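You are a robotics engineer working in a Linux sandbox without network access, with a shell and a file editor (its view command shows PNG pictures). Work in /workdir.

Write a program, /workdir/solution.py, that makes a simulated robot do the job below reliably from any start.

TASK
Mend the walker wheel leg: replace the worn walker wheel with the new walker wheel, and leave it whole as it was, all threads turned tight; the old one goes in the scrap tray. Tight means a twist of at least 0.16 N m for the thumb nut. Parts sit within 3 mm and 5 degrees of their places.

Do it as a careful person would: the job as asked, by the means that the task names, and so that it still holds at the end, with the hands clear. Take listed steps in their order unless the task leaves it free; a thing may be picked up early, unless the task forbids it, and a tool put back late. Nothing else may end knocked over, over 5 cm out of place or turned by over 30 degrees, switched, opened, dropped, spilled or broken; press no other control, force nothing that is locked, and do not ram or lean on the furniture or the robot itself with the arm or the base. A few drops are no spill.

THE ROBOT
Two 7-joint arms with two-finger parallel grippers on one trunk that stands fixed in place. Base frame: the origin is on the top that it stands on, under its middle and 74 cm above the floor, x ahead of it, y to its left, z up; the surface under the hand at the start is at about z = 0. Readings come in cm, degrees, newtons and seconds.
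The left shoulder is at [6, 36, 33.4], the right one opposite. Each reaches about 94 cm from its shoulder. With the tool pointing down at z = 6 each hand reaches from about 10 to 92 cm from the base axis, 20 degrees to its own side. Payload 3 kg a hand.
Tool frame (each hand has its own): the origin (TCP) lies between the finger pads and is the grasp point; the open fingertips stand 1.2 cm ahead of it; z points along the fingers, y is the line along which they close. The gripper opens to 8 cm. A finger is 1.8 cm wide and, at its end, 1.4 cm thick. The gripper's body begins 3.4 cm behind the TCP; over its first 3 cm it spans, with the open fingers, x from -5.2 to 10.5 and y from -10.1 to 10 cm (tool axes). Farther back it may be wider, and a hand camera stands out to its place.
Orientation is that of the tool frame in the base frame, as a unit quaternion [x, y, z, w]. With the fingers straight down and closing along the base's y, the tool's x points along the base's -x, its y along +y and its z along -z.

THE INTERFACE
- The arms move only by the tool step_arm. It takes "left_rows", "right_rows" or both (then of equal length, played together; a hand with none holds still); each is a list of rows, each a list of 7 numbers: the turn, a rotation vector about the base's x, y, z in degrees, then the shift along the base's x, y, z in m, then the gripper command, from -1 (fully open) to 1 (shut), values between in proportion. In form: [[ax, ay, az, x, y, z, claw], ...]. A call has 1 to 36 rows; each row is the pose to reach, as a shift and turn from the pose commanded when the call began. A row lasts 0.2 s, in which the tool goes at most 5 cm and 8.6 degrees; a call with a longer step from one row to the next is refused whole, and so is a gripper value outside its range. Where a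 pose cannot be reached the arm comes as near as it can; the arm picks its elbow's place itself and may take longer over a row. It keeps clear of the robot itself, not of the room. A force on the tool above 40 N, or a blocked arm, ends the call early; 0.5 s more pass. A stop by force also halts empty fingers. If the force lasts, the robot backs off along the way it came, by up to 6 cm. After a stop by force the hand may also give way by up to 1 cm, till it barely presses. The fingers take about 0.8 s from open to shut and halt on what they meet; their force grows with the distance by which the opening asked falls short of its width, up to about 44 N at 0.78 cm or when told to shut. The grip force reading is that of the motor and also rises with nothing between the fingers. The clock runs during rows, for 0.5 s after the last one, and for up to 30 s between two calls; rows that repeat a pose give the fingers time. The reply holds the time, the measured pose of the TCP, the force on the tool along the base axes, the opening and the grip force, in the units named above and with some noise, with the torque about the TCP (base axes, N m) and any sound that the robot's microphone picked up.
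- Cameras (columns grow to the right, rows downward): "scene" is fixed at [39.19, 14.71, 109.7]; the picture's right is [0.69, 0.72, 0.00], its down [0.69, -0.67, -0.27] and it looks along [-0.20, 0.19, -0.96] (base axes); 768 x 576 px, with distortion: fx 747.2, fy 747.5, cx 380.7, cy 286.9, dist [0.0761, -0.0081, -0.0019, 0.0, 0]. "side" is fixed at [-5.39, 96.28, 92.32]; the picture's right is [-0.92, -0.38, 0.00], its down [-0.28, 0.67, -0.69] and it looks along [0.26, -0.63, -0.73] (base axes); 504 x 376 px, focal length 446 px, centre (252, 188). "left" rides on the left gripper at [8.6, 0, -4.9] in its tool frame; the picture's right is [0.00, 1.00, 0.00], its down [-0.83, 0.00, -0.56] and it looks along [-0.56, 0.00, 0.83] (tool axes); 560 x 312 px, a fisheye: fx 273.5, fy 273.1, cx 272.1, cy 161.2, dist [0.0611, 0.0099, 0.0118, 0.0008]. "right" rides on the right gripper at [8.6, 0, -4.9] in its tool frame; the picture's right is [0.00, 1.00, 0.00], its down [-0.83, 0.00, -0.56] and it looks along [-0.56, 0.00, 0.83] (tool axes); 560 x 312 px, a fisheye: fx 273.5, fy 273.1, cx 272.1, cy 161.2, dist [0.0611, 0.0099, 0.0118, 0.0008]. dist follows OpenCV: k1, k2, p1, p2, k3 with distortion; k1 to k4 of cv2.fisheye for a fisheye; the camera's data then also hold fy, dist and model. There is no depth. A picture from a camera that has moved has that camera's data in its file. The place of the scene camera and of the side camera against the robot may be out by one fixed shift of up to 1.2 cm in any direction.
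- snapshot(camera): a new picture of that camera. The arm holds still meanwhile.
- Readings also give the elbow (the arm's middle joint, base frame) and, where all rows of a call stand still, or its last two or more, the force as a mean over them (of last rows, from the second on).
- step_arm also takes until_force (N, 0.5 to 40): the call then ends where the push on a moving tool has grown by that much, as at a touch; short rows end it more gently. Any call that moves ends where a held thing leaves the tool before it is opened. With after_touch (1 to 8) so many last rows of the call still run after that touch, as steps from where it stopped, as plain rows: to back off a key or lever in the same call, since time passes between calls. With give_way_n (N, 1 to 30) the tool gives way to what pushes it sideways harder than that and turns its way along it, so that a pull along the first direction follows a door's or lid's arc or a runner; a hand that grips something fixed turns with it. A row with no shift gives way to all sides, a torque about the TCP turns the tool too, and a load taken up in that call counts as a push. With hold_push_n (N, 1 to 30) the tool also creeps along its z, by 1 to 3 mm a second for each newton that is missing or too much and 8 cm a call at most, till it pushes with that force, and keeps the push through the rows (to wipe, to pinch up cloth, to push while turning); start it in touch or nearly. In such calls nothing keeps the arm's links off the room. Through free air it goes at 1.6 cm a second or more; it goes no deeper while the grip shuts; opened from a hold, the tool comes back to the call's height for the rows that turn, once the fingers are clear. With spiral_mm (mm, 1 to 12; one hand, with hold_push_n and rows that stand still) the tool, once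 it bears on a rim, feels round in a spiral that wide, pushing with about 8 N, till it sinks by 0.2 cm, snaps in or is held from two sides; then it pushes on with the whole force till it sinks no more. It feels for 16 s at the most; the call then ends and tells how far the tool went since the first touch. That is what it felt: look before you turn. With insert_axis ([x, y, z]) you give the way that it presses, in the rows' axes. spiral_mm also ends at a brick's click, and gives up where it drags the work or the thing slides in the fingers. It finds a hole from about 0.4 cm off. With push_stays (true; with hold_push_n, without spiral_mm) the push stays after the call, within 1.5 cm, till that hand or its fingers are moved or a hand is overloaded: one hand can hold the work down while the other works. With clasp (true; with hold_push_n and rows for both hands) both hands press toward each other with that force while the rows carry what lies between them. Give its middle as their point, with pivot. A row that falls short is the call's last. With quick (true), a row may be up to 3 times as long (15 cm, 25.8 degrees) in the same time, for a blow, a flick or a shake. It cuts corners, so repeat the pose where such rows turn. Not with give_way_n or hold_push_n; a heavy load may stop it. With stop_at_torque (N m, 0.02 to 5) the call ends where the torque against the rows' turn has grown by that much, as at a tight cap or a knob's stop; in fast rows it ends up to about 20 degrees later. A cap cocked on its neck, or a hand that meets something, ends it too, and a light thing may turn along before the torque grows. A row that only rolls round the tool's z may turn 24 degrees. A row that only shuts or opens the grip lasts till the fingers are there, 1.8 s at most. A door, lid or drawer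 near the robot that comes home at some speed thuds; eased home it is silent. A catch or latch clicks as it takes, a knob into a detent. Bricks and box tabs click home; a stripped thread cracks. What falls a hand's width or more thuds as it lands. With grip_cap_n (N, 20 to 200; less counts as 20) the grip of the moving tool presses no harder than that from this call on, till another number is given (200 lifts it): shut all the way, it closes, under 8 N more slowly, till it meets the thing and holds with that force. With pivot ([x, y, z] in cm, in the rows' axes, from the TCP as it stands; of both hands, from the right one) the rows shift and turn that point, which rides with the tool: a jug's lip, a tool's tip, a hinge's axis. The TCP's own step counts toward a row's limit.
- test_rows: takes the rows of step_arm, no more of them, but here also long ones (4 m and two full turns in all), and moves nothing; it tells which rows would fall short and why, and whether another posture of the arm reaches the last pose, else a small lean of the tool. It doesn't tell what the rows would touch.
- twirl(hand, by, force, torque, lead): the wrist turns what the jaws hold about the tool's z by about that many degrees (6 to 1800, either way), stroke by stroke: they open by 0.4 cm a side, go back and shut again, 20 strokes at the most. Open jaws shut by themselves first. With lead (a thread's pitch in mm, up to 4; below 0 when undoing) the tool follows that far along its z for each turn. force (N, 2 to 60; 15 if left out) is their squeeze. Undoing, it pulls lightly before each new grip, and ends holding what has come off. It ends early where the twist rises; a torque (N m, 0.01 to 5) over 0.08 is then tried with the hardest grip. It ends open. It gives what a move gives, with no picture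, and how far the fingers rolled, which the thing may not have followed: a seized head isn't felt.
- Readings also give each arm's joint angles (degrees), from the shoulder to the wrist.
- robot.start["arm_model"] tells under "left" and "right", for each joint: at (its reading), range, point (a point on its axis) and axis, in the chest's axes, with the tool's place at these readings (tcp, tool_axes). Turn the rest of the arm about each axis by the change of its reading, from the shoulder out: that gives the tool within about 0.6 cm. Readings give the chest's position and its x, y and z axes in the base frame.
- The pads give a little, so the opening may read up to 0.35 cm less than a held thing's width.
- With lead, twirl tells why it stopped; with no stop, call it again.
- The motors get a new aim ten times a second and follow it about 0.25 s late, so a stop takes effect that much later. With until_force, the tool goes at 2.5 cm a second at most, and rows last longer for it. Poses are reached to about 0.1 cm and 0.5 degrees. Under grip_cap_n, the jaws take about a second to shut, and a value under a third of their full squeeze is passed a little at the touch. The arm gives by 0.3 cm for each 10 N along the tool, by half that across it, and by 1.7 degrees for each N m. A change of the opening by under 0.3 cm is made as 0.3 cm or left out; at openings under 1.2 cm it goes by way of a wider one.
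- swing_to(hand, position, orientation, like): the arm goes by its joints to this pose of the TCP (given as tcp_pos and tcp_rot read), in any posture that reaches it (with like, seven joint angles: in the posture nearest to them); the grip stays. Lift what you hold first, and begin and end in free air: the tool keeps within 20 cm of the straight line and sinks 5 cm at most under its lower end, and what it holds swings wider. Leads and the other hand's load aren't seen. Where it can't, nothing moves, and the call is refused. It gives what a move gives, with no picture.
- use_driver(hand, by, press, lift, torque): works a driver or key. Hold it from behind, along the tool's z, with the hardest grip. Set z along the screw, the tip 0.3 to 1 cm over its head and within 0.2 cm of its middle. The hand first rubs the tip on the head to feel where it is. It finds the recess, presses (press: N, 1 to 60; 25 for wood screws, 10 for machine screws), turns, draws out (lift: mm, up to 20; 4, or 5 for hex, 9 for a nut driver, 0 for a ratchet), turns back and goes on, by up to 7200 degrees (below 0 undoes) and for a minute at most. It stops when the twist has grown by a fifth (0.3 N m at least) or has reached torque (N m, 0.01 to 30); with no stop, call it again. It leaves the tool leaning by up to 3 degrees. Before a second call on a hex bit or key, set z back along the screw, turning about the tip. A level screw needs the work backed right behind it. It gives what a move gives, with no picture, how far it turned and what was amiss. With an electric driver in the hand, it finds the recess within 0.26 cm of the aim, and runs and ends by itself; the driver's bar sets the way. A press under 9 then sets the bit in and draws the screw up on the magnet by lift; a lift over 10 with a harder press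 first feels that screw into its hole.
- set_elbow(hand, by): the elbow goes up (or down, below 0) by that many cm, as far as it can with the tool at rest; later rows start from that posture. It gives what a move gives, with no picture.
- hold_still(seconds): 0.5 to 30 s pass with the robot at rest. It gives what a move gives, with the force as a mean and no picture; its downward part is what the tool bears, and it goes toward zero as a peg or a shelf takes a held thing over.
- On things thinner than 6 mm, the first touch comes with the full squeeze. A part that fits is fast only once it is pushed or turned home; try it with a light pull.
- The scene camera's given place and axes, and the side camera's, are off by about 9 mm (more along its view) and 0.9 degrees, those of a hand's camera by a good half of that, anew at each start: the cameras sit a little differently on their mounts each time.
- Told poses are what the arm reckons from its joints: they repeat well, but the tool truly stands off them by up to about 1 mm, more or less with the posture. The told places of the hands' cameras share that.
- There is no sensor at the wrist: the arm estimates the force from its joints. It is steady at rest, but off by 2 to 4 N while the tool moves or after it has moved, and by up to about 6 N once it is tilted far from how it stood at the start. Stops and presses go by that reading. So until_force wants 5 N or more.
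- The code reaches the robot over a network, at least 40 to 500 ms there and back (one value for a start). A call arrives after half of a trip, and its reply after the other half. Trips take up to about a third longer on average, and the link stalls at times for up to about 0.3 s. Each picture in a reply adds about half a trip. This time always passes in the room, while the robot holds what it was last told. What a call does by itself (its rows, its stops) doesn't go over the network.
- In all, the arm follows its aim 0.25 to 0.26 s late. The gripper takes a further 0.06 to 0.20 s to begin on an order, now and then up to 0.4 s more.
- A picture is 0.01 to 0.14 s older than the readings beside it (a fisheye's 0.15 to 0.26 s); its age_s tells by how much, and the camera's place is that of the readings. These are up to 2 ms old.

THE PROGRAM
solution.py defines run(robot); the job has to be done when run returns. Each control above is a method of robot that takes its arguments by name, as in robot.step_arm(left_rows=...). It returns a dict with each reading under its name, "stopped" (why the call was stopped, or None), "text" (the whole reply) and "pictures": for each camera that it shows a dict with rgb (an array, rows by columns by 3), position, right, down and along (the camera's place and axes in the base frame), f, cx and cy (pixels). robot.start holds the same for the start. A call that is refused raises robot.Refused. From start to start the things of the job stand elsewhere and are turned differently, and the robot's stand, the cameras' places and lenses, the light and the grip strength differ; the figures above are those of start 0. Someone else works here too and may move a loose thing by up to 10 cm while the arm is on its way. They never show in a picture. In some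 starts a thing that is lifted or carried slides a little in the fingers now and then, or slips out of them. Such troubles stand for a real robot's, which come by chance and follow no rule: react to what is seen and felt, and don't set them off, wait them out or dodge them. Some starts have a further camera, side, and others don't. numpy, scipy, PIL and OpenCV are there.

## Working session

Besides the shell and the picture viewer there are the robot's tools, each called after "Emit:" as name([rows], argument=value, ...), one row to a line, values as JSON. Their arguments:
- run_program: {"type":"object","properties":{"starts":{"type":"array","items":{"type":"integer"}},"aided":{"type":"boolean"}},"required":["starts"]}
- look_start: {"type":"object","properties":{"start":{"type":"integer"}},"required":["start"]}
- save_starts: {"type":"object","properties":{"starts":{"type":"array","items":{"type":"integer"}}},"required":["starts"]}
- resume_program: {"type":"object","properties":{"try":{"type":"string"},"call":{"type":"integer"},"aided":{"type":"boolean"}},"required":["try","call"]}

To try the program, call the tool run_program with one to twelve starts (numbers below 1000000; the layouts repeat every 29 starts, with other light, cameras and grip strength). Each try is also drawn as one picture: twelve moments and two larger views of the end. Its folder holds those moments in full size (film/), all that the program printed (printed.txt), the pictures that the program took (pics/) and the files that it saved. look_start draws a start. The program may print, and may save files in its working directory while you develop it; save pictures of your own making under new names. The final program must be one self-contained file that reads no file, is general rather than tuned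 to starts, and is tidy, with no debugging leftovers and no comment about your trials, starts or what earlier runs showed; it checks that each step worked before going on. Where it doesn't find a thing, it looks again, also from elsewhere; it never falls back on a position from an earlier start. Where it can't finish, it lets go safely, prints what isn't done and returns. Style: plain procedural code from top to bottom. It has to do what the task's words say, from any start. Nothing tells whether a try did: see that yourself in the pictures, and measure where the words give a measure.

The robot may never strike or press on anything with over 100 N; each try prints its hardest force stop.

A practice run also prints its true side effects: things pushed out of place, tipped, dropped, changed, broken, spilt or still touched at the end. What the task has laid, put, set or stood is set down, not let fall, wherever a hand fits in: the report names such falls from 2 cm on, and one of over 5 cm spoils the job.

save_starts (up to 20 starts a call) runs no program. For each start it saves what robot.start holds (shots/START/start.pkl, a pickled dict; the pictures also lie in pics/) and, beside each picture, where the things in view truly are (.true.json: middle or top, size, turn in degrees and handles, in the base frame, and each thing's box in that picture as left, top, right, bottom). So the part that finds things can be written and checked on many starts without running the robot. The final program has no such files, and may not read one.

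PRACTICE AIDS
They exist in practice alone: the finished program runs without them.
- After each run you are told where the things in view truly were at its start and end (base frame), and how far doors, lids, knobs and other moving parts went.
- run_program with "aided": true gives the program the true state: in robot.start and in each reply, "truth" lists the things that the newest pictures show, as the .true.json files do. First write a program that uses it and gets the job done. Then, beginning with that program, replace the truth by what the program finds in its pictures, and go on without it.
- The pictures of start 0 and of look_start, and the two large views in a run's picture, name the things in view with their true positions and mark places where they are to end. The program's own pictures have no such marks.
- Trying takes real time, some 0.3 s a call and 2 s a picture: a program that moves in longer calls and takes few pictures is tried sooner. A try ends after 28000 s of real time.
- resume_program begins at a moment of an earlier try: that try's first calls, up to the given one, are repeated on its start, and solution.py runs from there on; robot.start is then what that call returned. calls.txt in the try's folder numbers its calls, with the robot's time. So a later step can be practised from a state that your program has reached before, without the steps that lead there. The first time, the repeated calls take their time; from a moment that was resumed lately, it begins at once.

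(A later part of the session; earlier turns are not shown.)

```bash
cd /workdir && cat p1_core.py p5_plan.py
```

```text
"""Replace the worn wheel of the walker leg with the new one.

Lengths are in cm, angles in degrees. A pose is [x, y, z, yaw, tilt]: the hand camera
faces along yaw, and tilt leans the hand's body that way.
"""
from contextlib import suppress
from itertools import groupby, islice, product
from types import SimpleNamespace

import cv2
import numpy as np
from scipy.ndimage import gaussian_filter1d, map_coordinates
from scipy.optimize import least_squares
from scipy.spatial.transform import Rotation

HANDS = ("right", "left")
SIDE = {"right": -1, "left": 1}
DOWN = Rotation.from_quat([0, 1, 0, 0])
UP = np.array([0.0, 0, 1])
TIP = 1.2                    # the fingertips, ahead of the TCP

S = SimpleNamespace()


class Trouble(Exception):
    """A step that cannot be finished."""


class Slipped(Exception):
    """The held thing has left the fingers."""


# ---------------------------------------------------------------- arms

def turn(yaw, tilt=0.0):
    return Rotation.from_euler("ZY", [yaw, tilt], degrees=True) * DOWN


def heading(angle):
    return np.array([np.cos(np.radians(angle)), np.sin(np.radians(angle))])


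def wrap(angle, middle=0.0):
    return (angle - middle + 180) % 360 - 180 + middle


def polar(hand, xy):
    """Distance and bearing of a place from the hand's shoulder."""
    d = np.asarray(xy[:2]) - S.arm[hand]["point"][0][:2]
    return np.hypot(*d), wrap(np.degrees(np.arctan2(d[1], d[0])), -45 * SIDE[hand])


def easy_yaw(hand, xy):
    """The yaw at which the last joint is in the middle of its range."""
    return polar(hand, xy)[1] - 45 * SIDE[hand]


def tool_of(hand, joints):
    """The tool's place and axes, the Jacobian and the joints' places at these angles (radians)."""
    arm = S.arm[hand]
    axes, shift = np.eye(3), np.zeros(3)
    lines, points = [], []
    for axis, point, angle in zip(arm["axis"], arm["point"], joints - arm["at"]):
        lines.append(axes @ axis)
        points.append(axes @ point + shift)
        step = cv2.Rodrigues(lines[-1] * angle)[0]
        axes, shift = step @ axes, step @ (shift - points[-1]) + points[-1]
    tcp = axes @ arm["tcp"] + shift
    jacobian = np.vstack([np.cross(lines, tcp - np.array(points)).T, 30 * np.array(lines).T])
    return tcp, axes @ arm["tool_axes"].T, jacobian, points


def posture(hand, pose, wrist=35):
    """The joints' places for a pose with the elbow up, and how far they keep from their ends."""
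    reach, bearing = polar(hand, pose)
    joints = np.radians([-SIDE[hand] * bearing, reach - 40, 0, 190 - 1.2 * reach, 0, wrist,
                         SIDE[hand] * (pose[3] - bearing)])
    goal, margin = turn(*pose[3:]).as_matrix(), -99.0
    free = [0, 1, 3, 4, 5, 6]
    for _ in range(25):
        tcp, axes, jacobian, points = tool_of(hand, joints)
        error = np.r_[pose[:3] - tcp, 30 * cv2.Rodrigues(goal @ axes.T)[0].ravel()]
        if np.linalg.norm(error) < 0.2:
            joints = np.degrees(joints)
            low, high = S.arm[hand]["range"].T
            margin = min((joints - low).min(), (high - joints).min(), joints[3] - 35)
            break
        j = jacobian[:, free]
        step = np.linalg.solve(j.T @ j + np.eye(6), j.T @ error)
        joints[free] += step / max(1, 2 * abs(step).max())
    if margin < 0 and wrist > 0 and pose[4] > 0:
        return max((points, margin), posture(hand, pose, -30), key=lambda found: found[1])
    return points, margin


def reading(hand, name):
    return np.array(S.reply[f"{hand}_{name}"], float)


def tcp(hand):
    return reading(hand, "tcp_pos")


def adopt(hand):
    """Take the measured pose for the commanded one."""
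    S.turned[hand] = Rotation.from_quat(reading(hand, "tcp_rot"))
    yaw, tilt, _ = (S.turned[hand] * DOWN.inv()).as_euler("ZYX", degrees=True)
    S.pose[hand] = np.r_[tcp(hand), wrap(yaw, easy_yaw(hand, tcp(hand))), tilt]


def rows_for(hand, poses, widths):
    rows, last = [], np.zeros(3)
    for pose, width in zip(poses, widths):
        twist = (turn(*pose[3:]) * S.turned[hand].inv()).as_rotvec(degrees=True)
        other_way = twist * (1 - 360 / max(np.linalg.norm(twist), 1e-9))
        last = min(twist, other_way, key=lambda vector: np.linalg.norm(vector - last))
        rows.append([*map(float, last), *map(float, (pose[:3] - S.pose[hand][:3]) / 100), float(1 - width / 4)])
    return rows


def play(hand, poses, width=None, **options):
    """Run through the poses, one a row. Returns why the arm stopped early, or None."""
    if width is not None:
        S.width[hand] = width
    for first in range(0, len(poses), 36):
        part = poses[first:first + 36]
        S.reply = S.robot.step_arm(**{f"{hand}_rows": rows_for(hand, part, [S.width[hand]] * 36)}, **options)
        S.pose[hand], S.turned[hand] = np.array(part[-1], float), turn(*part[-1][3:])
        stopped = S.reply["stopped"] or ("out of reach" if "out of reach" in S.reply["text"] else None)
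        if stopped or np.linalg.norm(tcp(hand) - S.pose[hand][:3]) > 0.5:
            adopt(hand)
        if stopped and "as much as was asked" not in stopped or "heard" in S.reply["text"]:
            log("STOP", stopped, [l for l in S.reply["text"].split("\n") if not l.startswith(("left_", "right_", "chest", "clock", "stopped"))], tcp(hand), reading(hand, "gripper_width"))
        if S.held and reading(hand, "gripper_width") < S.held_width - 0.6:
            log("SLIP", S.held, tcp(hand))
            S.place[S.held], S.held = tcp(hand) * [1, 1, 0], None
            raise Slipped
        if stopped:
            return stopped
    return None


def line(start, end, pace=4.0):
    change = np.asarray(end, float) - start
    count = max(np.linalg.norm(change[:3]) / pace, np.hypot(*change[3:]) / 8, 1)
    return [start + change * t for t in np.linspace(0, 1, int(np.ceil(count)) + 1)[1:]]


def arc(hand, start, end):
    """Poses from start to end that swing round the shoulder instead of cutting past it."""
    (r0, a0), (r1, a1) = polar(hand, start), polar(hand, end)
    length = np.linalg.norm([r1 - r0, np.radians(a1 - a0) * max(r0, r1), end[2] - start[2]])
    count = max(length / 4.5, np.hypot(*(end - start)[3:]) / 8, 1)
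    poses = []
    for t in np.linspace(0, 1, int(np.ceil(count)) + 1)[1:]:
        poses.append(start + (end - start) * t)
        poses[-1][:2] = S.arm[hand]["point"][0][:2] + (r0 + (r1 - r0) * t) * heading(a0 + (a1 - a0) * t)
    return poses


def begin(robot):
    vars(S).clear()
    S.robot, S.reply = robot, robot.start
    S.arm, S.pose, S.turned, S.width, S.resting = {}, {}, {}, {}, {}
    S.mount = {hand: np.zeros(6) for hand in HANDS}
    S.hand, S.held, S.place, S.calibrated, S.ready = "right", None, {}, set(), set()
    S.axle, S.nut, S.doubts, S.chance = np.zeros(2), PARTS["thumb nut"].seat, 0, np.random.default_rng(0)
    chest = np.array(robot.start["chest position"])
    for hand in HANDS:
        arm = {key: np.array(value, float) for key, value in robot.start["arm_model"][hand].items()}
        arm["axis"] /= np.linalg.norm(arm["axis"], axis=1)[:, None]
        S.arm[hand] = dict(arm, at=np.radians(arm["at"]), point=arm["point"] + chest, tcp=arm["tcp"] + chest)
        S.width[hand] = 8.0
        adopt(hand)

# ---------------------------------------------------------------- keeping clear

def block(place, x, y, z, radius=0.0):
    """An upright box, widened by radius, that spans x, y and z in the axes of place (x, y, yaw)."""
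    yaw = place[2] if len(place) > 2 else 0
    return np.r_[place[:2], heading(yaw), x, y, z, radius]


def post(place, radius, top, bottom=-9):
    return block(place[:2], (0, 0), (0, 0), (bottom, top), radius)


def gaps(balls, skip=()):
    """How far each ball (x, y, z, radius) is from each known thing, in the order of S.blocks."""
    x, y, cos, sin, x0, x1, y0, y1, z0, z1, radius = np.vstack(list(S.blocks.values())).T
    dx, dy, z = balls[:, :1] - x, balls[:, 1:2] - y, balls[:, 2:3]
    u, v = cos * dx + sin * dy, cos * dy - sin * dx
    flat = np.hypot(u - np.clip(u, x0, x1), v - np.clip(v, y0, y1)) - radius
    up = np.maximum(z - z1, z0 - z)
    apart = np.where((flat > 0) & (up > 0), np.hypot(flat, up), np.maximum(flat, up)) - balls[:, 3:]
    firsts = np.cumsum([0, *map(len, S.blocks.values())])[:-1]
    return np.where([name in skip for name in S.blocks], 999, np.minimum.reduceat(apart, firsts, 1))


def note_robot():
    S.blocks = {"robot": [post([0, 0], 5, 5), block([0, 0], (-12, 3), (0, 0), (-9, 11), 2.5), post([-6, 0], 2, 200)]}
    for hand in HANDS:
        shoulder = S.arm[hand]["point"][0]
        S.blocks["robot"] += [block(shoulder[:2], (-13, 1), (-8.5, 8.5), (-9, 5), 1.3),
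                              block(shoulder[:2], (-8, 0), (0, 0), (-9, 14), 7.3), post(shoulder, 7, 21),
                              post(shoulder, 10, 27, 21), post(shoulder, 13, 48, 27)]


def note_jig(jig):
    S.blocks["jig"] = [block(jig, (-5.5, 28.5), (-4.7, 4.7), (-9, 1.6)), block(jig, (0, 30), (-1.5, 1.5), (-9, 5.5)),
                       block(jig, (4, 28), (9.3, 15.7), (-9, 1)), block(jig, (7, 25), (12, 13), (-9, 1.8)),
                       *[block(jig, (x - 1.5, x + 1.5), (-3.5, 3.5), (-9, CLAMP_TOP + 0.5)) for x in CLAMPS]]
    S.blocks["axle"] = [post(jig, 1.5, 13), post(jig, 0.9, 15)]
    S.blocks["bench"] = [block(jig, (-200, 200), (-200, -35), (-9, 200)),     # the wall behind it
                         block(jig, (-200, -42), (-200, 200), (-9, 9)),       # the other work on it
                         block(jig, (-200, -56), (-200, -12), (-9, 28))]


def note_leaflet(place):
    """The leaflet, and the space behind it, which no camera has seen."""
    half_length, half_depth, ridge, top = LEAFLET
    ends = (-half_length - 1.5, half_length + 1.5)
    S.blocks["leaflet"] = [block(place, ends, (-half_depth, half_depth + (ridge - half_depth) * part),
                                 (-9, top * (part + 0.1))) for part in np.arange(0, 0.95, 0.1)]
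    S.blocks["leaflet"].append(block(place, (-half_length, 80), (-60, -2), (42, 200)))


def hand_balls(pose, width):
    fingers = [(0, side * (width / 2 + y), z, r) for side in (-1, 1) for y, z, r in ((0.7, 0.3, 0.9), (1.2, -1.8, 1.3))]
    balls = np.array(fingers + HAND_BALLS)
    balls[:, :3] = pose[:3] + turn(*pose[3:]).apply(balls[:, :3])
    if S.held in WHEELS:
        tyre = circle(pose[:3] - [0, 0, HUB_GRIP - 1.5], TYRE - 1.5, 12)
        balls = np.vstack([balls, np.c_[tyre, np.full(12, 1.5)]])
    return balls


def hand_gaps(poses, skip, width):
    return gaps(np.vstack([hand_balls(pose, width) for pose in poses]), skip).min(0)


def room(hand, poses, skip=(), width=5.0):
    """The least gap between the arm and each thing, and the least margin of its joints, over the poses."""
    forearm, margin = [], np.inf
    for pose in poses:
        points, spare = posture(hand, pose)
        forearm.append(np.c_[points[4] + np.outer([0, 0.3, 0.6], points[3] - points[4]), [7.5, 8, 7]])
        margin = min(margin, spare)
        if margin < LEAST_MARGIN:
            break
    return np.minimum(hand_gaps(poses, skip, width), gaps(np.vstack(forearm), [*skip, "robot"]).min(0)), margin


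def yaws(hand, xy, step=10):
    return easy_yaw(hand, xy) + np.arange(-150, 151, step)


def merit(hand, poses, skip=(), width=5.0):
    """How roomy and easy the poses are for the arm; zero if it cannot take them."""
    between = [pose for a, b in zip(poses, poses[1:]) for pose in line(a, b, 1.5)]
    if any(len(some) and hand_gaps(some, skip, width).min() < LEAST_GAP for some in (poses, between)):
        return 0
    apart, margin = room(hand, poses, skip, width)
    if apart.min() < LEAST_GAP or margin < LEAST_MARGIN:
        return 0
    return 2 + min(*apart, 4) + min(margin, 25) / 10


def ranked(hand, options, skip=(), width=5.0, least=0):
    """Those options (lists of poses) that the arm can take, the best first."""
    options = [np.array(poses, float) for poses in options]
    merits = np.array([merit(hand, poses, skip, width) for poses in options])
    efforts = np.array([np.linalg.norm(poses[0] - S.pose[hand]) / (150 if S.held else 300) for poses in options])
    return [options[i] for i in np.argsort(efforts - merits) if merits[i] > least]


def ways(hand, start, goal):
    """Paths between two poses, the short ones first: up, round the shoulder, perhaps by a place to turn at, and down."""
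    lowest = max(start[2], goal[2])
    shoulder, bearing = S.arm[hand]["point"][0][:2], (polar(hand, start)[1] + polar(hand, goal)[1]) / 2
    places = [shoulder + reach * heading(bearing + side) for reach in (34, 44, 54) for side in (-36, -18, 0, 18, 36)]
    places += [pose[:2] + [ahead, 0] for pose in (start, goal) for ahead in (0, 10)]
    found = []
    for z in lowest + np.array([up for up in (0, 3.5, 7, 11, 16, 22, 30) if up == 0 or lowest + up < 42]):
        first, last = np.r_[start[:2], z, start[3:]], np.r_[goal[:2], z, goal[3:]]
        found.append([first, last])
        for xy in places:
            middle = [np.r_[xy, first[2:]], np.r_[xy, last[2:]]]
            found += [[first, *middle, last], [*middle, last] if start[2] < goal[2] else [first, *middle]]
    found = [np.array([start, *way, goal]) for way in found]
    for stops in sorted(found, key=lambda stops: np.linalg.norm(np.diff(stops[:, :3], axis=0), axis=1).sum() + len(stops)):
        yield [pose for a, b in zip(stops, stops[1:]) if abs(b - a).max() > 0.01 for pose in arc(hand, a, b)] + [goal]


def routes(hand, goal, width):
    """Paths to the goal: those that keep well clear as they are found, then the clearest of the others.

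    Well clear of a thing is 2.5 cm, or nearly as far as the two ends keep from it.
    """
    apart, margin = room(hand, [S.pose[hand], goal], (), width)
    wanted, needed = np.minimum(apart - 0.3, 2.5), np.minimum(apart - 0.3, LEAST_GAP)
    spare, narrow = min(2, margin - 2), []
    for path in ways(hand, S.pose[hand], goal):
        apart, margin = hand_gaps(path, (), width), 0
        if all(apart > wanted):
            apart, margin = room(hand, path, (), width)
        if all(apart > wanted) and margin > spare:
            yield path
        elif all(apart > needed) and margin > LEAST_MARGIN:
            narrow.append((min(apart - wanted), path))
    for _, path in sorted(narrow, key=lambda entry: -entry[0])[:60]:
        apart, margin = room(hand, path, (), width)
        if all(apart > needed) and margin > LEAST_MARGIN:
            log("narrow", list(S.blocks)[np.argmin(apart - wanted)], apart[np.argmin(apart - wanted)], min(apart - wanted), margin)
            yield path


def objection(hand, path, after=()):
    """Why the robot could not take the path and the poses after it, or None."""
    picks = np.unique(np.linspace(0, len(path) - 1, 36 - len(after)).round().astype(int))
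    rows = rows_for(hand, [*(path[i] for i in picks), *after], [S.width[hand]] * 36)
    try:
        text = S.robot.test_rows(**{f"{hand}_rows": rows})["text"]
    except S.robot.Refused as refusal:
        text = f"the rows fall short: {refusal}"
    if "fall short" in text:
        log("TEST", len(rows), text[text.find("(row"):][:60], "NCP" if "no clear posture" in text else "AP", path[-1])
    return text if "fall short" in text else None


def travel(hand, options, width=None):
    """Go to the first pose of the first option that can be reached, and return that option."""
    options = options[:30]
    paths = [routes(hand, poses[0], max(S.width[hand], width or 3)) for poses in options]
    for tries in (2, 10):
        for i, poses in enumerate(options):
            for path in islice(paths[i], tries):
                reason = objection(hand, path, poses[1:])
                if not reason:
                    if play(hand, path, width):
                        raise Trouble(f"the {hand} arm was stopped on its way")
                    return poses
                if "no clear posture" in reason:
                    paths[i] = []
                    break
    raise Trouble(f"the {hand} arm finds no clear way")


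def withdraw(hand):
    """Draw the hand in, high above the table; a wrist that has flipped over is swung back on the way."""
    shoulder = S.arm[hand]["point"][0][:2]
    bearing = -SIDE[hand] * np.clip(-SIDE[hand] * polar(hand, S.pose[hand])[1], -20, 45)
    near = np.r_[shoulder + 38 * heading(bearing), max(S.pose[hand][2], 38), bearing, 0]
    if is_twisted(hand):
        play(hand, line(S.pose[hand], np.r_[S.pose[hand][:2], max(S.pose[hand][2], 28), S.pose[hand][3:]]))
        S.reply = S.robot.swing_to(hand=hand, position=near[:3].tolist(), orientation=turn(bearing).as_quat().tolist(),
                                   like=[-SIDE[hand] * float(bearing), -30, 0, 138, 0, 70, 0])
        adopt(hand)
        log("swing", reading(hand, "joint angles"), S.reply["stopped"])
    elif S.pose[hand][2] < 30:
        travel(hand, [[near]])
    play(hand, arc(hand, S.pose[hand], near))


def is_twisted(hand):
    upper_arm, forearm = abs(reading(hand, "joint angles")[[2, 4]])
    return upper_arm > 70 or forearm > 100


def use(hand):
    """Rest the other hand out of the way, and bring this one out."""
    other = HANDS[hand == "right"]
    if other not in S.resting:
        withdraw(other)
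        S.resting[other], away = S.pose[other], 35 if other == "left" else -50
        play(other, arc(other, S.pose[other], np.r_[S.arm[other]["point"][0][:2] + 38 * heading(away), 42, away, 0]))
    S.hand = hand
    if hand in S.resting:
        play(hand, arc(hand, S.pose[hand], S.resting.pop(hand)))
    if is_twisted(hand):
        withdraw(hand)
```

```bash
cd /workdir && cat p2_eyes.py p3_shapes.py p4_parts.py
```

```text
# ---------------------------------------------------------------- cameras

def look(hand):
    pic = S.robot.snapshot(camera=hand)["pictures"][hand]
    return dict(pic, hand=hand, position=np.array(pic["position"], float))


def camera(pic, error=None):
    """The true place and axes of a hand camera; error is its shift and turn on the mount."""
    error = S.mount[pic["hand"]] if error is None else error
    axes = np.array([pic["right"], pic["down"], pic["along"]])
    return pic["position"] + error[:3] @ axes, cv2.Rodrigues(np.radians(error[3:]))[0].T @ axes


def fisheye(pic, angle):
    return angle * np.polyval([*pic["dist"][::-1], 1], angle ** 2)


def project(pic, points, error=None):
    eye, axes = camera(pic, error)
    p = (np.asarray(points) - eye) @ axes.T
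    off = np.hypot(p[..., 0], p[..., 1]) + 1e-9
    scale = fisheye(pic, np.arctan2(off, p[..., 2])) / off
    return np.stack([pic["cx"] + pic["f"] * scale * p[..., 0],
                     pic["cy"] + pic["fy"] * scale * p[..., 1]], -1)


def inside(pic, pixels, border=2):
    height, width = pic["rgb"].shape[:2]
    return ((pixels > border) & (pixels < [width - 1 - border, height - 1 - border])).all(-1)


def plan_view(pic, middle, half, z, step, image=None):
    """The picture as a map of the level z: its colours, what is in view, and each cell's place."""
    ticks = np.arange(-round(half / step), round(half / step) + 1) * step
    grid = np.stack(np.meshgrid(middle[0] + ticks, middle[1] + ticks), -1)
    pixels = project(pic, np.dstack([grid, np.full(grid.shape[:2], z)])).astype(np.float32)
    image = pic["rgb"].astype(np.float32) if image is None else image.astype(np.float32)
    view = cv2.remap(image, pixels, None, cv2.INTER_LINEAR, borderMode=cv2.BORDER_REPLICATE)
    return view, inside(pic, pixels), grid


def circle(centre, radius, count=90):
    angles = np.linspace(0, 2 * np.pi, count, endpoint=False)
    return np.asarray(centre) + radius * np.stack([np.cos(angles), np.sin(angles), 0 * angles], -1)


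def posed(points, v):
    """The points of a round thing whose axis goes through v[:3] and leans by v[3:5]."""
    return v[:3] + points @ cv2.Rodrigues(np.radians([*v[3:5], 0]))[0].T


def ahead(points):
    """The points, moved a little round the upright axis."""
    return points + 0.001 * np.cross([0, 0, 1], points)


def outward(pixels, pixels_ahead):
    along = pixels_ahead - pixels
    return along[..., ::-1] * [-1, 1] / np.linalg.norm(along, axis=-1, keepdims=True)


def brightness(rgb):
    return rgb @ np.array([0.3, 0.55, 0.15], np.float32)


def find_edges(pic, image, points, v, reach, sign=0):
    """The strongest step in image near each point of a round thing posed by v, as (points, pixels, normals)."""
    pixels = project(pic, posed(points, v))
    normals = outward(pixels, project(pic, posed(ahead(points), v)))
    ticks = np.arange(-reach - 2, reach + 2.01, 0.25)
    at = pixels[:, None] + normals[:, None] * ticks[:, None]
    layers = np.atleast_3d(image).transpose(2, 0, 1)
    slopes = np.array([4 * gaussian_filter1d(map_coordinates(layer, [at[..., 1], at[..., 0]], order=1,
                                                             mode="nearest"), 3, order=1) for layer in layers])
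    slope = sign * slopes[0] if sign else np.linalg.norm(slopes, axis=0)
    peak = 8 + slope[:, 8:-8].argmax(1)
    a, b, c = (slope[np.arange(len(peak)), peak + k] for k in (-1, 0, 1))
    offset = ticks[peak] + 0.125 * np.clip((a - c) / (a - 2 * b + c - 1e-9), -1, 1)
    good = (b > 2.5) & (b >= a) & (b >= c) & inside(pic, pixels)
    return points[good], (pixels + normals * offset[:, None])[good], normals[good]


def misses(pic, edges, v, error=None):
    points, pixels, normals = edges
    return ((project(pic, posed(points, v), error) - pixels) * normals).sum(1)


def fit_round(pic, edges_of, guess, slack, reaches):
    """Fit place and lean of a round thing, each within about its slack; also gives how many edge points agree."""
    start = v = np.r_[guess, 0, 0][:5]
    for reach in reaches:
        edges = edges_of(v, reach)
        if len(edges[0]) < 10:
            return v, 0
        fit = least_squares(lambda d: np.r_[misses(pic, edges, start + slack * d), 0.3 * d],
                            (v - start) / np.maximum(slack, 1e-9), loss="cauchy", f_scale=reach / 3)
        v = start + slack * fit.x
    return v, np.sum(abs(misses(pic, edges, v)) < 0.8)


# ---------------------------------------------------------------- seeing the wheels

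def ring_kernels(rings, step):
    """Kernels that sum the outward slope round each (radius, weight)."""
    size = int(max(r for r, _ in rings) / step) + 3
    x, y = np.meshgrid(*[np.arange(-size, size + 1) * step] * 2)
    off = np.hypot(x, y) + 1e-9
    bands = [np.exp(-0.5 * ((off - r) / (0.6 * step)) ** 2) for r, _ in rings]
    total = sum(band * weight / band.sum() for band, (_, weight) in zip(bands, rings))
    return (total * x / off).astype(np.float32), (total * y / off).astype(np.float32)


def spot_rim(pic, middle, half, levels, step, avoid=None):
    """The best match for a wheel's light rim round middle: its score and its centre."""
    kx, ky = ring_kernels([(RIM_OUT, -0.55), (RIM_IN, 0.45)], step)
    best = (0.0, None)
    for z in levels:
        view, seen, grid = plan_view(pic, middle, half + RIM_OUT, z, step)
        light = cv2.GaussianBlur(np.log(brightness(view) + 15), (0, 0), 0.6)
        gy, gx = np.gradient(light)
        weight = seen / np.sqrt(gx ** 2 + gy ** 2 + 0.03 ** 2)
        score = cv2.filter2D(gx * weight, -1, kx) + cv2.filter2D(gy * weight, -1, ky)
        score[np.abs(grid - middle[:2]).max(-1) > half] = 0
        if avoid is not None:
            score[np.linalg.norm(grid - avoid[:2], axis=-1) < TYRE] = 0
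        at = np.unravel_index(score.argmax(), score.shape)
        if score[at] > best[0]:
            best = (float(score[at]), np.r_[grid[at], z])
    return best


def rim_edges(pic, v, reach):
    light = brightness(pic["rgb"].astype(np.float32))
    found = [find_edges(pic, light, circle([0, 0, 0], radius, 120), v, reach, sign)
             for radius, sign in ((RIM_OUT, -1), (RIM_IN, 1))]
    return [np.concatenate(column) for column in zip(*found)]


def fit_wheel(pic, guess, slack):
    """The centre and lean of a wheel's rim, or None."""
    v, agree = fit_round(pic, lambda v, reach: rim_edges(pic, v, reach), guess, np.array(slack), (6, 4, 3, 2))
    return v if agree > 70 else None


def fit_mount(hand, pics, guess):
    """Fit the camera's error on its mount and the wheel's centre to several views of one wheel."""
    S.mount[hand] = np.zeros(6)
    sightings = [spot_rim(pic, guess, 4, guess[2] + np.arange(-2.4, 2.5, 0.4), 0.15) for pic in pics]
    usable = [(pic, at) for pic, (score, at) in zip(pics, sightings) if score > 0.4]
    if len(usable) < 3:
        return None

    def rough(v):
        misses = [at + camera(pic, np.r_[v[:3], 0, 0, 0])[0] - pic["position"] - [*v[3:], guess[2]]
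                  for pic, at in usable]
        return np.r_[np.ravel(misses), 0.05 * v[:3]]

    v = least_squares(rough, np.r_[0, 0, 0, guess[:2]], loss="soft_l1", f_scale=0.3).x
    v = np.r_[v[:3], 0, 0, 0, v[3:]]
    for reach in (5, 4, 3, 2):
        S.mount[hand] = v[:6]
        found = [(pic, rim_edges(pic, np.r_[v[6:], guess[2], 0, 0], reach)) for pic, _ in usable]

        def fine(v):
            return np.concatenate([misses(pic, edges, np.r_[v[6:], guess[2], 0, 0], v[:6]) for pic, edges in found])

        v = least_squares(lambda v: np.r_[fine(v), np.repeat(v[3:6] * 0.6, 9)], v, loss="cauchy", f_scale=reach / 3).x
    S.mount[hand] = v[:6]
    log('mount', hand, v, np.median(abs(fine(v))), np.array([s for s, _ in sightings]))
    return np.r_[v[6:], guess[2]] if np.median(abs(fine(v))) < 0.6 else None

# ---------------------------------------------------------------- seeing by colour

def tints(pic):
    """How much more red, blue and light each pixel has than the wood of the table."""
    red, green, blue = np.log(pic["rgb"].astype(np.float32) + 8).transpose(2, 0, 1)
    red, blue = red - green, blue - green
    wood = (red > 0.08) & (blue < -0.15) & (red + blue < 0.1)
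    return [layer - np.median(layer[wood] if wood.any() else layer) for layer in (red, blue, green)]


def ramp(value, low, high):
    return np.clip((value - low) / (high - low), 0, 1)


def colour(pic, name):
    """How well each pixel fits the named colour, from 0 to 1."""
    red, blue, light = tints(pic)
    if name == "red":
        return ramp(red + blue, 0.1, 0.3) * ramp(red, -0.12, -0.02)
    if name == "blue":
        return ramp(blue - red, 0.7, 0.95)
    if name == "white":
        return ramp(blue - red, 0.3, 0.5) * ramp(light, -0.3, 0)
    if name == "black":
        return ramp(light, -0.3, -0.8) * ramp(blue - red, 0.95, 0.7) * ramp(blue - red, -0.1, 0.15)
    if name == "steel":
        return ramp(blue - red, 0, 0.3)
    if name == "brass":
        return np.maximum(ramp(blue, 0, -0.25), ramp(light, 0.3, 0.5))
    return ramp(np.hypot(red, blue), 0.3, 0.18) * ramp(light, -1.3, -0.9)


def lattice(*ticks):
    return np.stack(np.meshgrid(*ticks, indexing="ij"), -1).reshape(-1, len(ticks))


def placed(points, places):
    """The points of a thing that stands at each of the places (x, y, yaw)."""
    x, y, yaw = np.moveaxis(np.asarray(places, float), -1, 0)[..., None]
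    cos, sin = heading(yaw)
    px, py, pz = np.asarray(points, float).T
    return np.stack([x + cos * px - sin * py, y + sin * px + cos * py, pz + 0 * x], -1)


def sample(pic, image, pixels):
    """The image at these pixels, and zero outside of it."""
    seen = inside(pic, pixels)
    u, v = np.moveaxis(np.rint(pixels).astype(int) * seen[..., None], -1, 0)
    return image[v, u] * seen


def match(pics, name, solids, places, steps):
    """How well, and at which place, convex solids best cover the named colour."""
    images = [((colour(pic, name) - 0.4) * pic.get("open", 1))[::2, ::2].astype(np.float32) for pic in pics]
    solids = [np.unique((solid[:, None] + solid).reshape(-1, 3) / 2, axis=0) for solid in solids]

    def cover(place):
        gain = area = 0
        for pic, image in zip(pics, images):
            mask = np.zeros(image.shape, np.uint8)
            for solid in solids:
                outline = cv2.convexHull(np.int32(project(pic, placed(solid, place)) * 8))
                cv2.fillConvexPoly(mask, outline, 1, shift=4)
            count = cv2.countNonZero(mask)
            gain, area = gain + cv2.mean(image, mask)[0] * count, area + count
        return gain, gain / (0.6 * area + 20)

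    for shrink in (0.6, 0.6, 0.3, 0.3, 0.15, 0.08, 0.04, 0):
        gains, fits = np.array([cover(place) for place in places]).T
        best = places[gains.argmax()]
        places = np.unique(best + lattice(*[[-1, 0, 1]] * 3) * steps * shrink, axis=0)
    return fits[gains.argmax()], best


def spot_tray(pics, middle, half):
    box = lattice([-TRAY_HALF, TRAY_HALF], [-TRAY_HALF, TRAY_HALF], [0, TRAY_TOP])
    ticks = np.arange(-half, half + 1, 4)
    return match(pics, "red", [box], lattice(middle[0] + ticks, middle[1] + ticks, [0, 30, 60]), [4, 4, 25])


def spot_jig(pics, axle):
    """The axle's place and the way that the leg points from it, by the two blue clamps."""
    clamps = [lattice([x - 1.2, x + 1.2], [-3, 3], [2, CLAMP_TOP]) for x in CLAMPS]
    return match(pics, "blue", clamps, lattice([axle[0]], [axle[1]], np.arange(0, 360, 4)), [0, 0, 4])


def spot_leaflet(pics, jig):
    """The leaflet that stands beside the jig."""
    half_length, half_depth, ridge, top = LEAFLET
    ends = [-half_length, half_length]
    tent = np.vstack([lattice(ends, [-half_depth, half_depth], [0]), lattice(ends, [ridge], [top])])
    near = lattice(np.arange(0, 33, 3), np.arange(-32, -14, 2), np.arange(-15, 16, 5))
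    return match(pics, "white", [tent], np.c_[placed(near, jig)[:, :2], jig[2] + near[:, 2]], [3, 3, 5])

# ---------------------------------------------------------------- seeing the small parts

def unit(vectors):
    return vectors / (np.linalg.norm(vectors, axis=-1, keepdims=True) + 1e-9)


def waist(part):
    """The height of the middle of a part's round side."""
    return (part.foot + part.face) / 2


def outline(part, count):
    """Points on a part's edges, its underside at the origin, and which show from +x above and from +x below."""
    rings = [(part.radius, part.face, 1), (part.radius, part.foot, -1), *part.holes]
    circles = [circle([0, 0, z], radius, count if radius == part.radius else count // 2) for radius, z, _ in rings]
    points, ends = np.vstack(circles), np.repeat([end for *_, end in rings], [len(ring) for ring in circles])
    in_front = (points[:, 0] > 0.4 * part.radius) & (np.arange(len(points)) < 2 * count)
    return points, (ends > 0) | in_front, (ends < 0) | in_front


def on_side(part, places):
    """The points of a part's round side at these (angle, height)."""
    return np.reshape([[*part.radius * heading(angle), z] for angle, z in places], (-1, 3))


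def contrast(pic):
    """The picture on a scale that shows steps alike in light and in shade."""
    return 70 * np.log(pic["rgb"].astype(np.float32) + 20)


def rater(pic, part, blur):
    """A function that tells how well the part fits the picture at given middles and axes: on average, and in sum."""
    gy, gx = np.gradient(cv2.GaussianBlur(contrast(pic), (0, 0), blur), axis=(0, 1))
    slope = gx + 1j * gy
    grain = (slope ** 2).sum(2) / ((abs(slope) ** 2).sum(2) + 9 / blur)
    tone = cv2.blur(colour(pic, part.colour), (3, 3)) * pic.get("open", 1)
    rings, above, below = outline(part, 24)
    heights = np.linspace(part.foot, part.face, 6)[1:-1]
    lines = on_side(part, [*product((-90, 90), heights), *product((-50, -17, 17, 50), heights[::2])])
    grooves = on_side(part, product(range(-60, 61, 15), part.grooves))
    models = [np.vstack([rings, grooves, lines]), np.vstack([ahead(rings), ahead(grooves), lines + 0.001 * UP]),
              circle([0, 0, waist(part)], 0.72 * part.radius, 8)]

    def rate(middles, axes):
        sight = unit(camera(pic)[0] - middles)
        end_on = (sight * axes).sum(1, keepdims=True)
        front = unit(sight - end_on * axes)
        frames = np.stack([front, np.cross(axes, front), axes], 1)
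        pixels, onward, body = (project(pic, middles[:, None] + (model - [0, 0, waist(part)]) @ frames) for model in models)
        weights = np.c_[np.where(end_on > 0, above, below), np.repeat(1 - end_on ** 2, len(grooves) + len(lines), 1)]
        agree = (sample(pic, grain, pixels) * (outward(pixels, onward) @ [1, -1j]) ** 2).real
        agree *= ramp(sample(pic, tone, body).mean(1, keepdims=True), -0.2, 0.5)
        return np.array([np.average(agree, 1, weights), ((agree - 0.3) * weights).sum(1)])

    return rate, tone


def spot_part(pic, part, place, half, lying=False):
    """The best match for a part that stands, or perhaps lies, on the level of place: its score and its middle."""
    rate, tone = rater(pic, part, 1.0)
    step = np.linalg.norm(camera(pic)[0] - place) / pic["f"] * 2
    ticks = np.arange(-half, half + step, step)
    middles = lattice(place[0] + ticks, place[1] + ticks, [place[2] + waist(part)])
    size = int(2 * part.radius / step) | 1
    middles = middles[sample(pic, cv2.blur(tone, (size, size)), project(pic, middles)) > 0.15]
    best = (0.0, place)
    for axis in [UP, *circle([0, 0, 0], 1, 16)[:8 if lying else 0]] if len(middles) else []:
        scores = np.concatenate([rate(some, np.tile(axis, (len(some), 1)))[0]
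                                 for some in np.array_split(middles, len(middles) // 4000 + 1)])
        best = max(best, (scores.max(), middles[scores.argmax()]), key=lambda found: found[0])
    return best


def fit_part(pic, part, guess, slack, reaches=(4, 3, 2)):
    """The place of an upright part's underside and its lean, and the share of its outline that agrees."""
    points, shown, _ = outline(part, 60)
    x, y = camera(pic)[0][:2] - guess[:2]
    points, image = placed(points[shown], [0, 0, np.degrees(np.arctan2(y, x))]), contrast(pic)
    v, agree = fit_round(pic, lambda v, reach: find_edges(pic, image, points, v, reach), guess, np.array(slack), reaches)
    return v, agree / len(points)


def fit_pose(pics, part, guess):
    """How well, with which middle and with which axis, a part fits the pictures; the first shows it at guess.

    One swarm of trial poses starts from each of many directions of the axis.
    """
    chance = np.random.default_rng(0)
    ray = camera(pics[0])[0] - guess
    starts = unit(np.array([axis for axis in product((-1, 0, 1), repeat=3) if any(axis)]))
    swarms, shape = np.arange(len(starts))[:, None], (len(starts), 500)
    middles = guess + chance.uniform(-0.8, 2.5, (*shape, 1)) * ray / ray[2] + chance.normal(0, 0.2, (*shape, 3))
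    axes = unit(starts[:, None] + chance.normal(0, 0.2, middles.shape))
    for blur, spread in ((3, 0.15), (2, 0.1), (1.5, 0.08), (1.2, 0.06), (1, 0.04), (1, 0.03), (1, 0.02), (1, 0.01)):
        rates = [rater(pic, part, blur)[0](middles.reshape(-1, 3), axes.reshape(-1, 3)) for pic in pics]
        scores, gains = np.mean(rates, 0).reshape(2, len(starts), -1)
        at = np.unravel_index(gains.argmax(), gains.shape)
        best = scores[at], middles[at], axes[at]
        kept = swarms, np.repeat(np.argsort(-gains, 1)[:, :6], 20, 1)
        middles = middles[kept] + chance.normal(0, spread, middles[kept].shape)
        axes = unit(axes[kept] + chance.normal(0, 1.2 * spread, middles.shape))
    return best
```

```bash
cd /workdir && cat lg.sh odd.sh ed.py build.sh release.py; ls runs | tail -15; W=150 ./lg.sh 044 182 | head -80
```

```text
#!/bin/bash
# lg.sh run start [from-time] : condensed log
awk -v t=${3:-0} -v u=${4:-99999} '$1>=t && $1<=u' runs/$1_start$2/log.txt | grep -v "grip thumb nut [23]\|pull 0.0" | sed -e 's/hand would fall short: row //; s/right joints allow[^]]*\]//; s/left joints allow[^]]*\]//; s/(the readings are from after the stop)//; s/the commanded pose [a-z ,'"'"']*//; s/np.float64//g; s/  */ /g; s/the arm would meet //; s/short by //; s/degrees/d/; s/another posture of the arm reaches the last pose/AP/; s/no clear posture reaches the last pose from here/NCP/; s/; it does with the tool turned.*about the base axes//' | cut -c1-${W:-170}
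#!/bin/bash
# odd.sh run : the unusual lines of each log
for f in runs/$1_start*/log.txt; do grep "STOP\|TROUBLE\|SLIP\|narrow\|early\|caught\|spiral\|fetch\|None" $f | grep -v "heard: snap\|heard: pop\| swing \|TEST" | sed -e 's/(the readings are from after the stop)//; s/; the commanded pose is now the measured one//; s/"[a-z]* joints allow[^]]*\]"//; s/  */ /g' | cut -c1-${W:-170} | sed "s|^|$(echo $f | grep -o 'start[0-9]*' | cut -c6-) |"; done
def sub(f,a,b,n=1):
    s=open(f).read(); assert s.count(a)>=1,(f,a); assert n!=1 or s.count(a)==1,(f,a,s.count(a)); open(f,'w').write(s.replace(a,b))
def fn(f,name,new):
    """replace top-level function name by new text ('' deletes)"""
    import re
    s=open(f).read()
    m=re.search(r'^def %s\(.*?(?=^def |^# -----|^class |\Z)'%name,s,re.S|re.M); assert m,name
    last=m.end()==len(s)
    open(f,'w').write(s[:m.start()]+(new.strip('\n')+('\n' if last else '\n\n\n') if new else '')+s[m.end():])
#!/bin/bash
cd /workdir; cat p1_core.py p0_const.py pdev.py p2_eyes.py p3_shapes.py $(ls p4_*.py 2>/dev/null) p5_plan.py p6_job.py > solution.py; python3 -m py_compile solution.py && (python3 -m pyflakes solution.py 2>/dev/null; wc -l solution.py)
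"""Build solution.py without the development log."""
import ast, re, glob
parts = ["p1_core.py", "p0_const.py", "p2_eyes.py", "p3_shapes.py", "p4_parts.py", "p5_plan.py", "p6_job.py"]
lines = "".join(open(p).read() for p in parts).split("\n")
def is_dev(node):
    return isinstance(node, ast.Expr) and isinstance(node.value, ast.Call) and getattr(node.value.func, "id", "") in ("log", "keep")
tree = ast.parse("\n".join(lines))
drop = set()
for node in ast.walk(tree):
    if is_dev(node) or isinstance(node, ast.If) and not node.orelse and all(is_dev(n) for n in node.body):
        drop |= set(range(node.lineno - 1, node.end_lineno))
text = "\n".join(l for i, l in enumerate(lines) if i not in drop)
assert not re.search(r"(?<![.\w])(log|keep)\(", text)
open("solution.py", "w").write(text)
compile(text, "solution.py", "exec")
print(len(text.split("\n")), "lines")
041_start168
042_start168
043_start168
044_start175
044_start176
044_start177
044_start178
044_start179
044_start180
044_start181
044_start182
044_start183
044_start184
044_start197
044_start226
 18 survey 0.87 [37. 8.5 10.15] 0.37 [37. 8.5 90.64] 0.71 [59.37 27.31 84.69]
 39 mount right [ 0.05 -0.64 1.19 0.85 0.5 -0.06 35.98 8.97] 0.21 [0.79 0.83 0.81 0.86 0.77]
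 39 wheel new wheel 0.22 [36.58 22.17 2.25]
 39 wheel new wheel 0.86 [ 11.98 -13.63 2.25]
 39 wheel new wheel 0.26 [41.38 0.77 2.25]
 39 tray 0.88 [ 35.54 -11.03 -4.75]
 52 grip axle cap 1.71 [36.01 9.01 14.6 ]
 54 STOP None ["", 'heard: pop'] [35.99 8.98 16.56] 1.71
 71 parked axle cap [22.05 5.04 1.32] [ 8.6 -0.12] 7 0
 208 pull 0.51
 211 STOP stopped in row 6 (right hand): the held thing left the tool; [""] [36.01 8.99 16.93] 0.0
 211 SLIP thumb nut [36.01 8.99 16.93]
 232 part thumb nut 0.57 [35.93 4.34 0.86]
 250 pose thumb nut 0.29 [36.89 4.14 2.71] [0.29 0.8 0.53] 4
 250 part thumb nut 0.42 [50.85 6.78 0.86]
 276 pose thumb nut 0.26 [51.64 6.53 0.54] [-0.09 -1. -0.03] 4
 276 search thumb nut [36.01 8.99 0. ] None
 285 part thumb nut 0.47 [34.28 13.82 0.86]
 311 pose thumb nut 0.25 [33.97 13.53 2.01] [ 0.83 -0.11 0.55] 4
 311 part thumb nut 0.45 [40.53 6.04 0.86]
 342 pose thumb nut 0.36 [39.82 5.93 2.24] [ 0.03 -0.98 0.21] 4
 342 search thumb nut [36.01 8.99 0. ] None
 351 part thumb nut 0.51 [39.75 8.04 9.52]
 369 pose thumb nut 0.32 [39.82 8.43 9.56] [-0.97 0.24 0.03] 4
 369 part thumb nut 0.44 [39.3 9.56 9.52]
 393 pose thumb nut 0.36 [39.55 9.72 8.87] [-0.89 -0.15 -0.42] 4
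 393 search thumb nut [35.98 8.97 8.65] None
 402 part thumb nut 0.44 [58.81 6. 0.86]
 419 pose thumb nut 0.32 [58.65 5.68 1.54] [-0.16 -0.97 -0.17] 3
 419 part thumb nut 0.44 [55.47 19.83 0.86]
 434 pose thumb nut 0.4 [54.89 18.65 2.45] [-0.05 0.99 0.1 ] 2
 434 search thumb nut [51.01 8.99 0. ] None
 440 part thumb nut 0.55 [35.71 32.97 0.86]
 459 pose thumb nut 0.24 [35.63 31.08 3.55] [ 1. 0.02 -0.02] 4
 459 part thumb nut 0.54 [36.48 15.43 0.86]
 491 pose thumb nut 0.27 [36.02 15.65 0.81] [ 0.83 -0.02 0.56] 4
 491 search thumb nut [40.65 23.26 0. ] None
 500 part thumb nut 0.55 [26.05 14.96 0.86]
 526 pose thumb nut 0.35 [25.99 14.53 0.55] [ 1. 0.02 -0.04] 4
 526 part thumb nut 0.52 [26.05 28.79 0.86]
 558 pose thumb nut 0.41 [25.9 29.41 0.23] [ 1. -0.03 -0.03] 4
 558 search thumb nut [23.87 17.81 0. ] None
 570 part thumb nut 0.42 [32.88 6.29 0.86]
 589 pose thumb nut 0.35 [32.89 6.42 0.57] [-0.05 -0.11 0.99] 4
 589 part thumb nut 0.38 [ 11.15 -10.57 0.86]
 617 pose thumb nut 0.27 [ 9.72 -10.49 0.27] [ 0.13 -0.26 0.96] 4
 617 search thumb nut [23.87 0.17 0. ] None
 627 part thumb nut 0.33 [39.18 6.19 0.86]
 627 search thumb nut [40.65 -5.28 0. ] None
 633 part thumb nut 0.53 [61.06 34.43 0.86]
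 633 pose thumb nut 0.64 [60.92 34.12 3.05] [ 1. -0.01 0.03] 1
 633 part thumb nut 0.53 [57.92 27.77 0.86]
 656 pose thumb nut 0.37 [57.77 27.9 1.21] [-0.99 0.11 0.07] 2
 656 search thumb nut [58.64 31.62 0. ] None
 672 part thumb nut 0.62 [39.7 30.24 0.86]
 700 pose thumb nut 0.27 [38.72 31.53 3.38] [0.04 1. 0.05] 4
 700 part thumb nut 0.61 [39.85 32.68 0.86]
 726 pose thumb nut 0.28 [40.1 32.58 0.84] [-0.86 0.22 0.47] 4
 726 search thumb nut [36.01 40.99 0. ] None
 741 part thumb nut 0.39 [5.61 0.39 0.86]
 741 TEST 8 (row 7: the robot's body; 3.5 cm AP [ 7.36 1.64 8.11 35.63 15. ]
 741 TEST 8 (row 7: the robot's body; 3.7 cm AP [ 7.36 1.64 8.11 35.63 15. ]
 741 TEST 7 (row 6: the robot's body; 3.7 cm NCP [ 7.72 0.78 8.11 10.63 15. ]
 741 TEST 10 (row 8: the robot's body; 3.2 cm AP [ 6.67 2.26 8.11 60.63 15. ]
 741 TEST 10 (row 8: the robot's body; 2.9 cm AP [ 6.67 2.26 8.11 60.63 15. ]
 741 TEST 9 (row 5: the robot's body; 0.0 cm AP [ 5.77 0.5 8.41 35.63 0. ]
 741 TEST 8 (row 3: the robot's body; 0.5 cm AP [ 5.77 0.5 8.41 35.63 0. ]
 741 TEST 7 (row 5: the robot's body; 1.9 cm AP [ 7.36 1.64 8.11 35.63 15. ]
 741 TEST 9 (row 7: the robot's body; 1.9 cm AP [ 7.36 1.64 8.11 35.63 15. ]
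 741 TEST 9 (row 7: the robot's body; 1.9 cm AP [ 7.36 1.64 8.11 35.63 15. ]
 741 TEST 9 (row 7: the robot's body; 1.9 cm AP [ 7.36 1.64 8.11 35.63 15. ]
 741 TEST 10 (row 8: the robot's body; 1.9 cm AP [ 7.36 1.64 8.11 35.63 15. ]
 741 TEST 9 (row 8: the robot's body; 4.1 cm AP [ 7.36 1.64 8.11 35.63 15. ]
 741 TEST 10 (row 8: the robot's body; 1.2 cm AP [ 7.36 1.64 8.11 35.63 15. ]
 757 TEST 21 (row 9: the robot's body; 0.0 cm AP [ 8.59 -0.66 13.39 160.63 0. ]
 757 TEST 22 (row 10: the robot's body; 0.0 c AP [ 8.59 -0.66 13.39 160.63 0. ]
 770 pose thumb nut 0.27 [ 5.88 -0.31 -0. ] [ 0.86 -0.07 -0.51] 4
 770 part thumb nut 0.35 [5.46 1.91 0.86]
 770 search thumb nut [4.01 8.99 0. ] None
 785 part thumb nut 0.56 [ 12.26 -10.49 0.86]
```

```bash
cd /workdir && awk '$1>=195 && $1<=240' runs/044_start182/log.txt | cut -c1-200; ls runs/044_start182 runs/044_start182/pics | head -60; grep -n "" runs/044_start182/calls.txt | awk '{print}' | sed -n 60,130p | cut -c1-200
```

```text
 201 grip thumb nut 2.93 [35.95  9.02 13.66]
 208 pull 0.51
 211 STOP stopped in row 6 (right hand): the held thing left the tool; the commanded pose is now the measured one ["right joints allow a turn about the tool's z of: [300.0, -70.0]"] [36.01  8.99 16.93
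 211 SLIP thumb nut [36.01  8.99 16.93]
 225 grip thumb nut 2.28 [35.71  8.96 13.52]
 232 part thumb nut 0.57 [35.93  4.34  0.86]
runs/044_start182:
calls.txt
drops.pkl
film
film.png
log.txt
pics
printed.txt
solution.py

runs/044_start182/pics:
000_left.json
000_left.png
000_right.json
000_right.png
000_scene.json
000_scene.png
000_side.json
000_side.png
009_right.json
009_right.png
011_right.json
011_right.png
014_right.json
014_right.png
017_right.json
017_right.png
021_right.json
021_right.png
025_right.json
025_right.png
028_right.json
028_right.png
032_right.json
032_right.png
146_right.json
146_right.png
150_right.json
150_right.png
153_right.json
153_right.png
157_right.json
157_right.png
161_right.json
161_right.png
164_right.json
164_right.png
167_right.json
167_right.png
171_right.json
171_right.png
175_right.json
175_right.png
178_right.json
178_right.png
181_right.json
181_right.png
186_right.json
186_right.png
190_right.json
60:60 116.4 s step_arm
61:61 118.0 s step_arm
62:62 119.4 s step_arm
63:63 122.8 s step_arm
64:64 124.5 s step_arm
65:65 127.9 s step_arm
66:66 129.3 s step_arm
67:67 131.2 s step_arm
68:68 132.5 s step_arm
69:69 135.9 s step_arm
70:70 137.7 s step_arm
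71:71 141.1 s step_arm
72:72 142.4 s step_arm
73:73 143.9 s step_arm
74:74 145.7 s step_arm
75:75 147.1 s step_arm
76:76 150.5 s step_arm
77:77 152.1 s step_arm
78:78 155.6 s step_arm
79:79 157.0 s step_arm
80:80 158.5 s step_arm
81:81 160.1 s step_arm
82:82 163.5 s step_arm
83:83 165.1 s step_arm
84:84 168.5 s step_arm
85:85 169.9 s step_arm
86:86 171.4 s step_arm
87:87 172.8 s step_arm
88:88 176.2 s step_arm
89:89 178.4 s step_arm
90:90 180.1 s step_arm
91:91 183.4 s step_arm
92:92 184.8 s step_arm
93:93 186.4 s step_arm
94:94 187.7 s step_arm
95:95 191.2 s step_arm
96:96 193.2 s step_arm
97:97 194.7 s step_arm
98:98 198.1 s step_arm
99:99 199.5 s step_arm
100:100 201.1 s step_arm
101:101 202.6 s step_arm
102:102 206.0 s step_arm
103:103 208.2 s step_arm
104:104 210.7 s step_arm
105:105 212.5 s step_arm
106:106 214.2 s step_arm
107:107 214.8 s test_rows
108:108 219.3 s step_arm
109:109 220.9 s step_arm
110:110 223.1 s step_arm
111:111 224.7 s step_arm
112:112 226.9 s step_arm
113:113 228.7 s step_arm
114:114 229.3 s test_rows
115:115 231.9 s step_arm
116:116 232.3 s snapshot
117:117 236.7 s test_rows
118:118 241.1 s step_arm
119:119 241.6 s snapshot
120:120 242.3 s test_rows
121:121 245.5 s step_arm
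122:122 245.9 s snapshot
123:123 246.7 s test_rows
124:124 249.8 s step_arm
125:125 250.3 s snapshot
126:126 258.8 s test_rows
127:127 265.0 s step_arm
128:128 265.4 s snapshot
129:129 266.2 s test_rows
130:130 268.9 s step_arm
```

```bash
cd /workdir && ls runs/044_start182/pics | grep png | head -30; ls runs/044_start182/film; python3 - <<'E'
from PIL import Image
import glob
fs=sorted(glob.glob('/workdir/runs/044_start182/pics/1[4-7]*_right.png'))[:8]
print(fs)
W=Image.new('RGB',(560*2*1,312*4))
for i,f in enumerate(fs): W.paste(Image.open(f),((i%2)*560,(i//2)*312))
W.save('/workdir/m.png')
E
```

```text
000_left.png
000_right.png
000_scene.png
000_side.png
009_right.png
011_right.png
014_right.png
017_right.png
021_right.png
025_right.png
028_right.png
032_right.png
146_right.png
150_right.png
153_right.png
157_right.png
161_right.png
164_right.png
167_right.png
171_right.png
175_right.png
178_right.png
181_right.png
186_right.png
190_right.png
193_right.png
196_right.png
200_right.png
203_right.png
206_right.png
00_0s.png
01_36s.png
02_83s.png
03_123s.png
04_176s.png
05_282s.png
06_408s.png
07_646s.png
08_765s.png
09_895s.png
10_1106s.png
11_1264s.png
['/workdir/runs/044_start182/pics/146_right.png', '/workdir/runs/044_start182/pics/150_right.png', '/workdir/runs/044_start182/pics/153_right.png', '/workdir/runs/044_start182/pics/157_right.png', '/workdir/runs/044_start182/pics/161_right.png', '/workdir/runs/044_start182/pics/164_right.png', '/workdir/runs/044_start182/pics/167_right.png', '/workdir/runs/044_start182/pics/171_right.png']
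```

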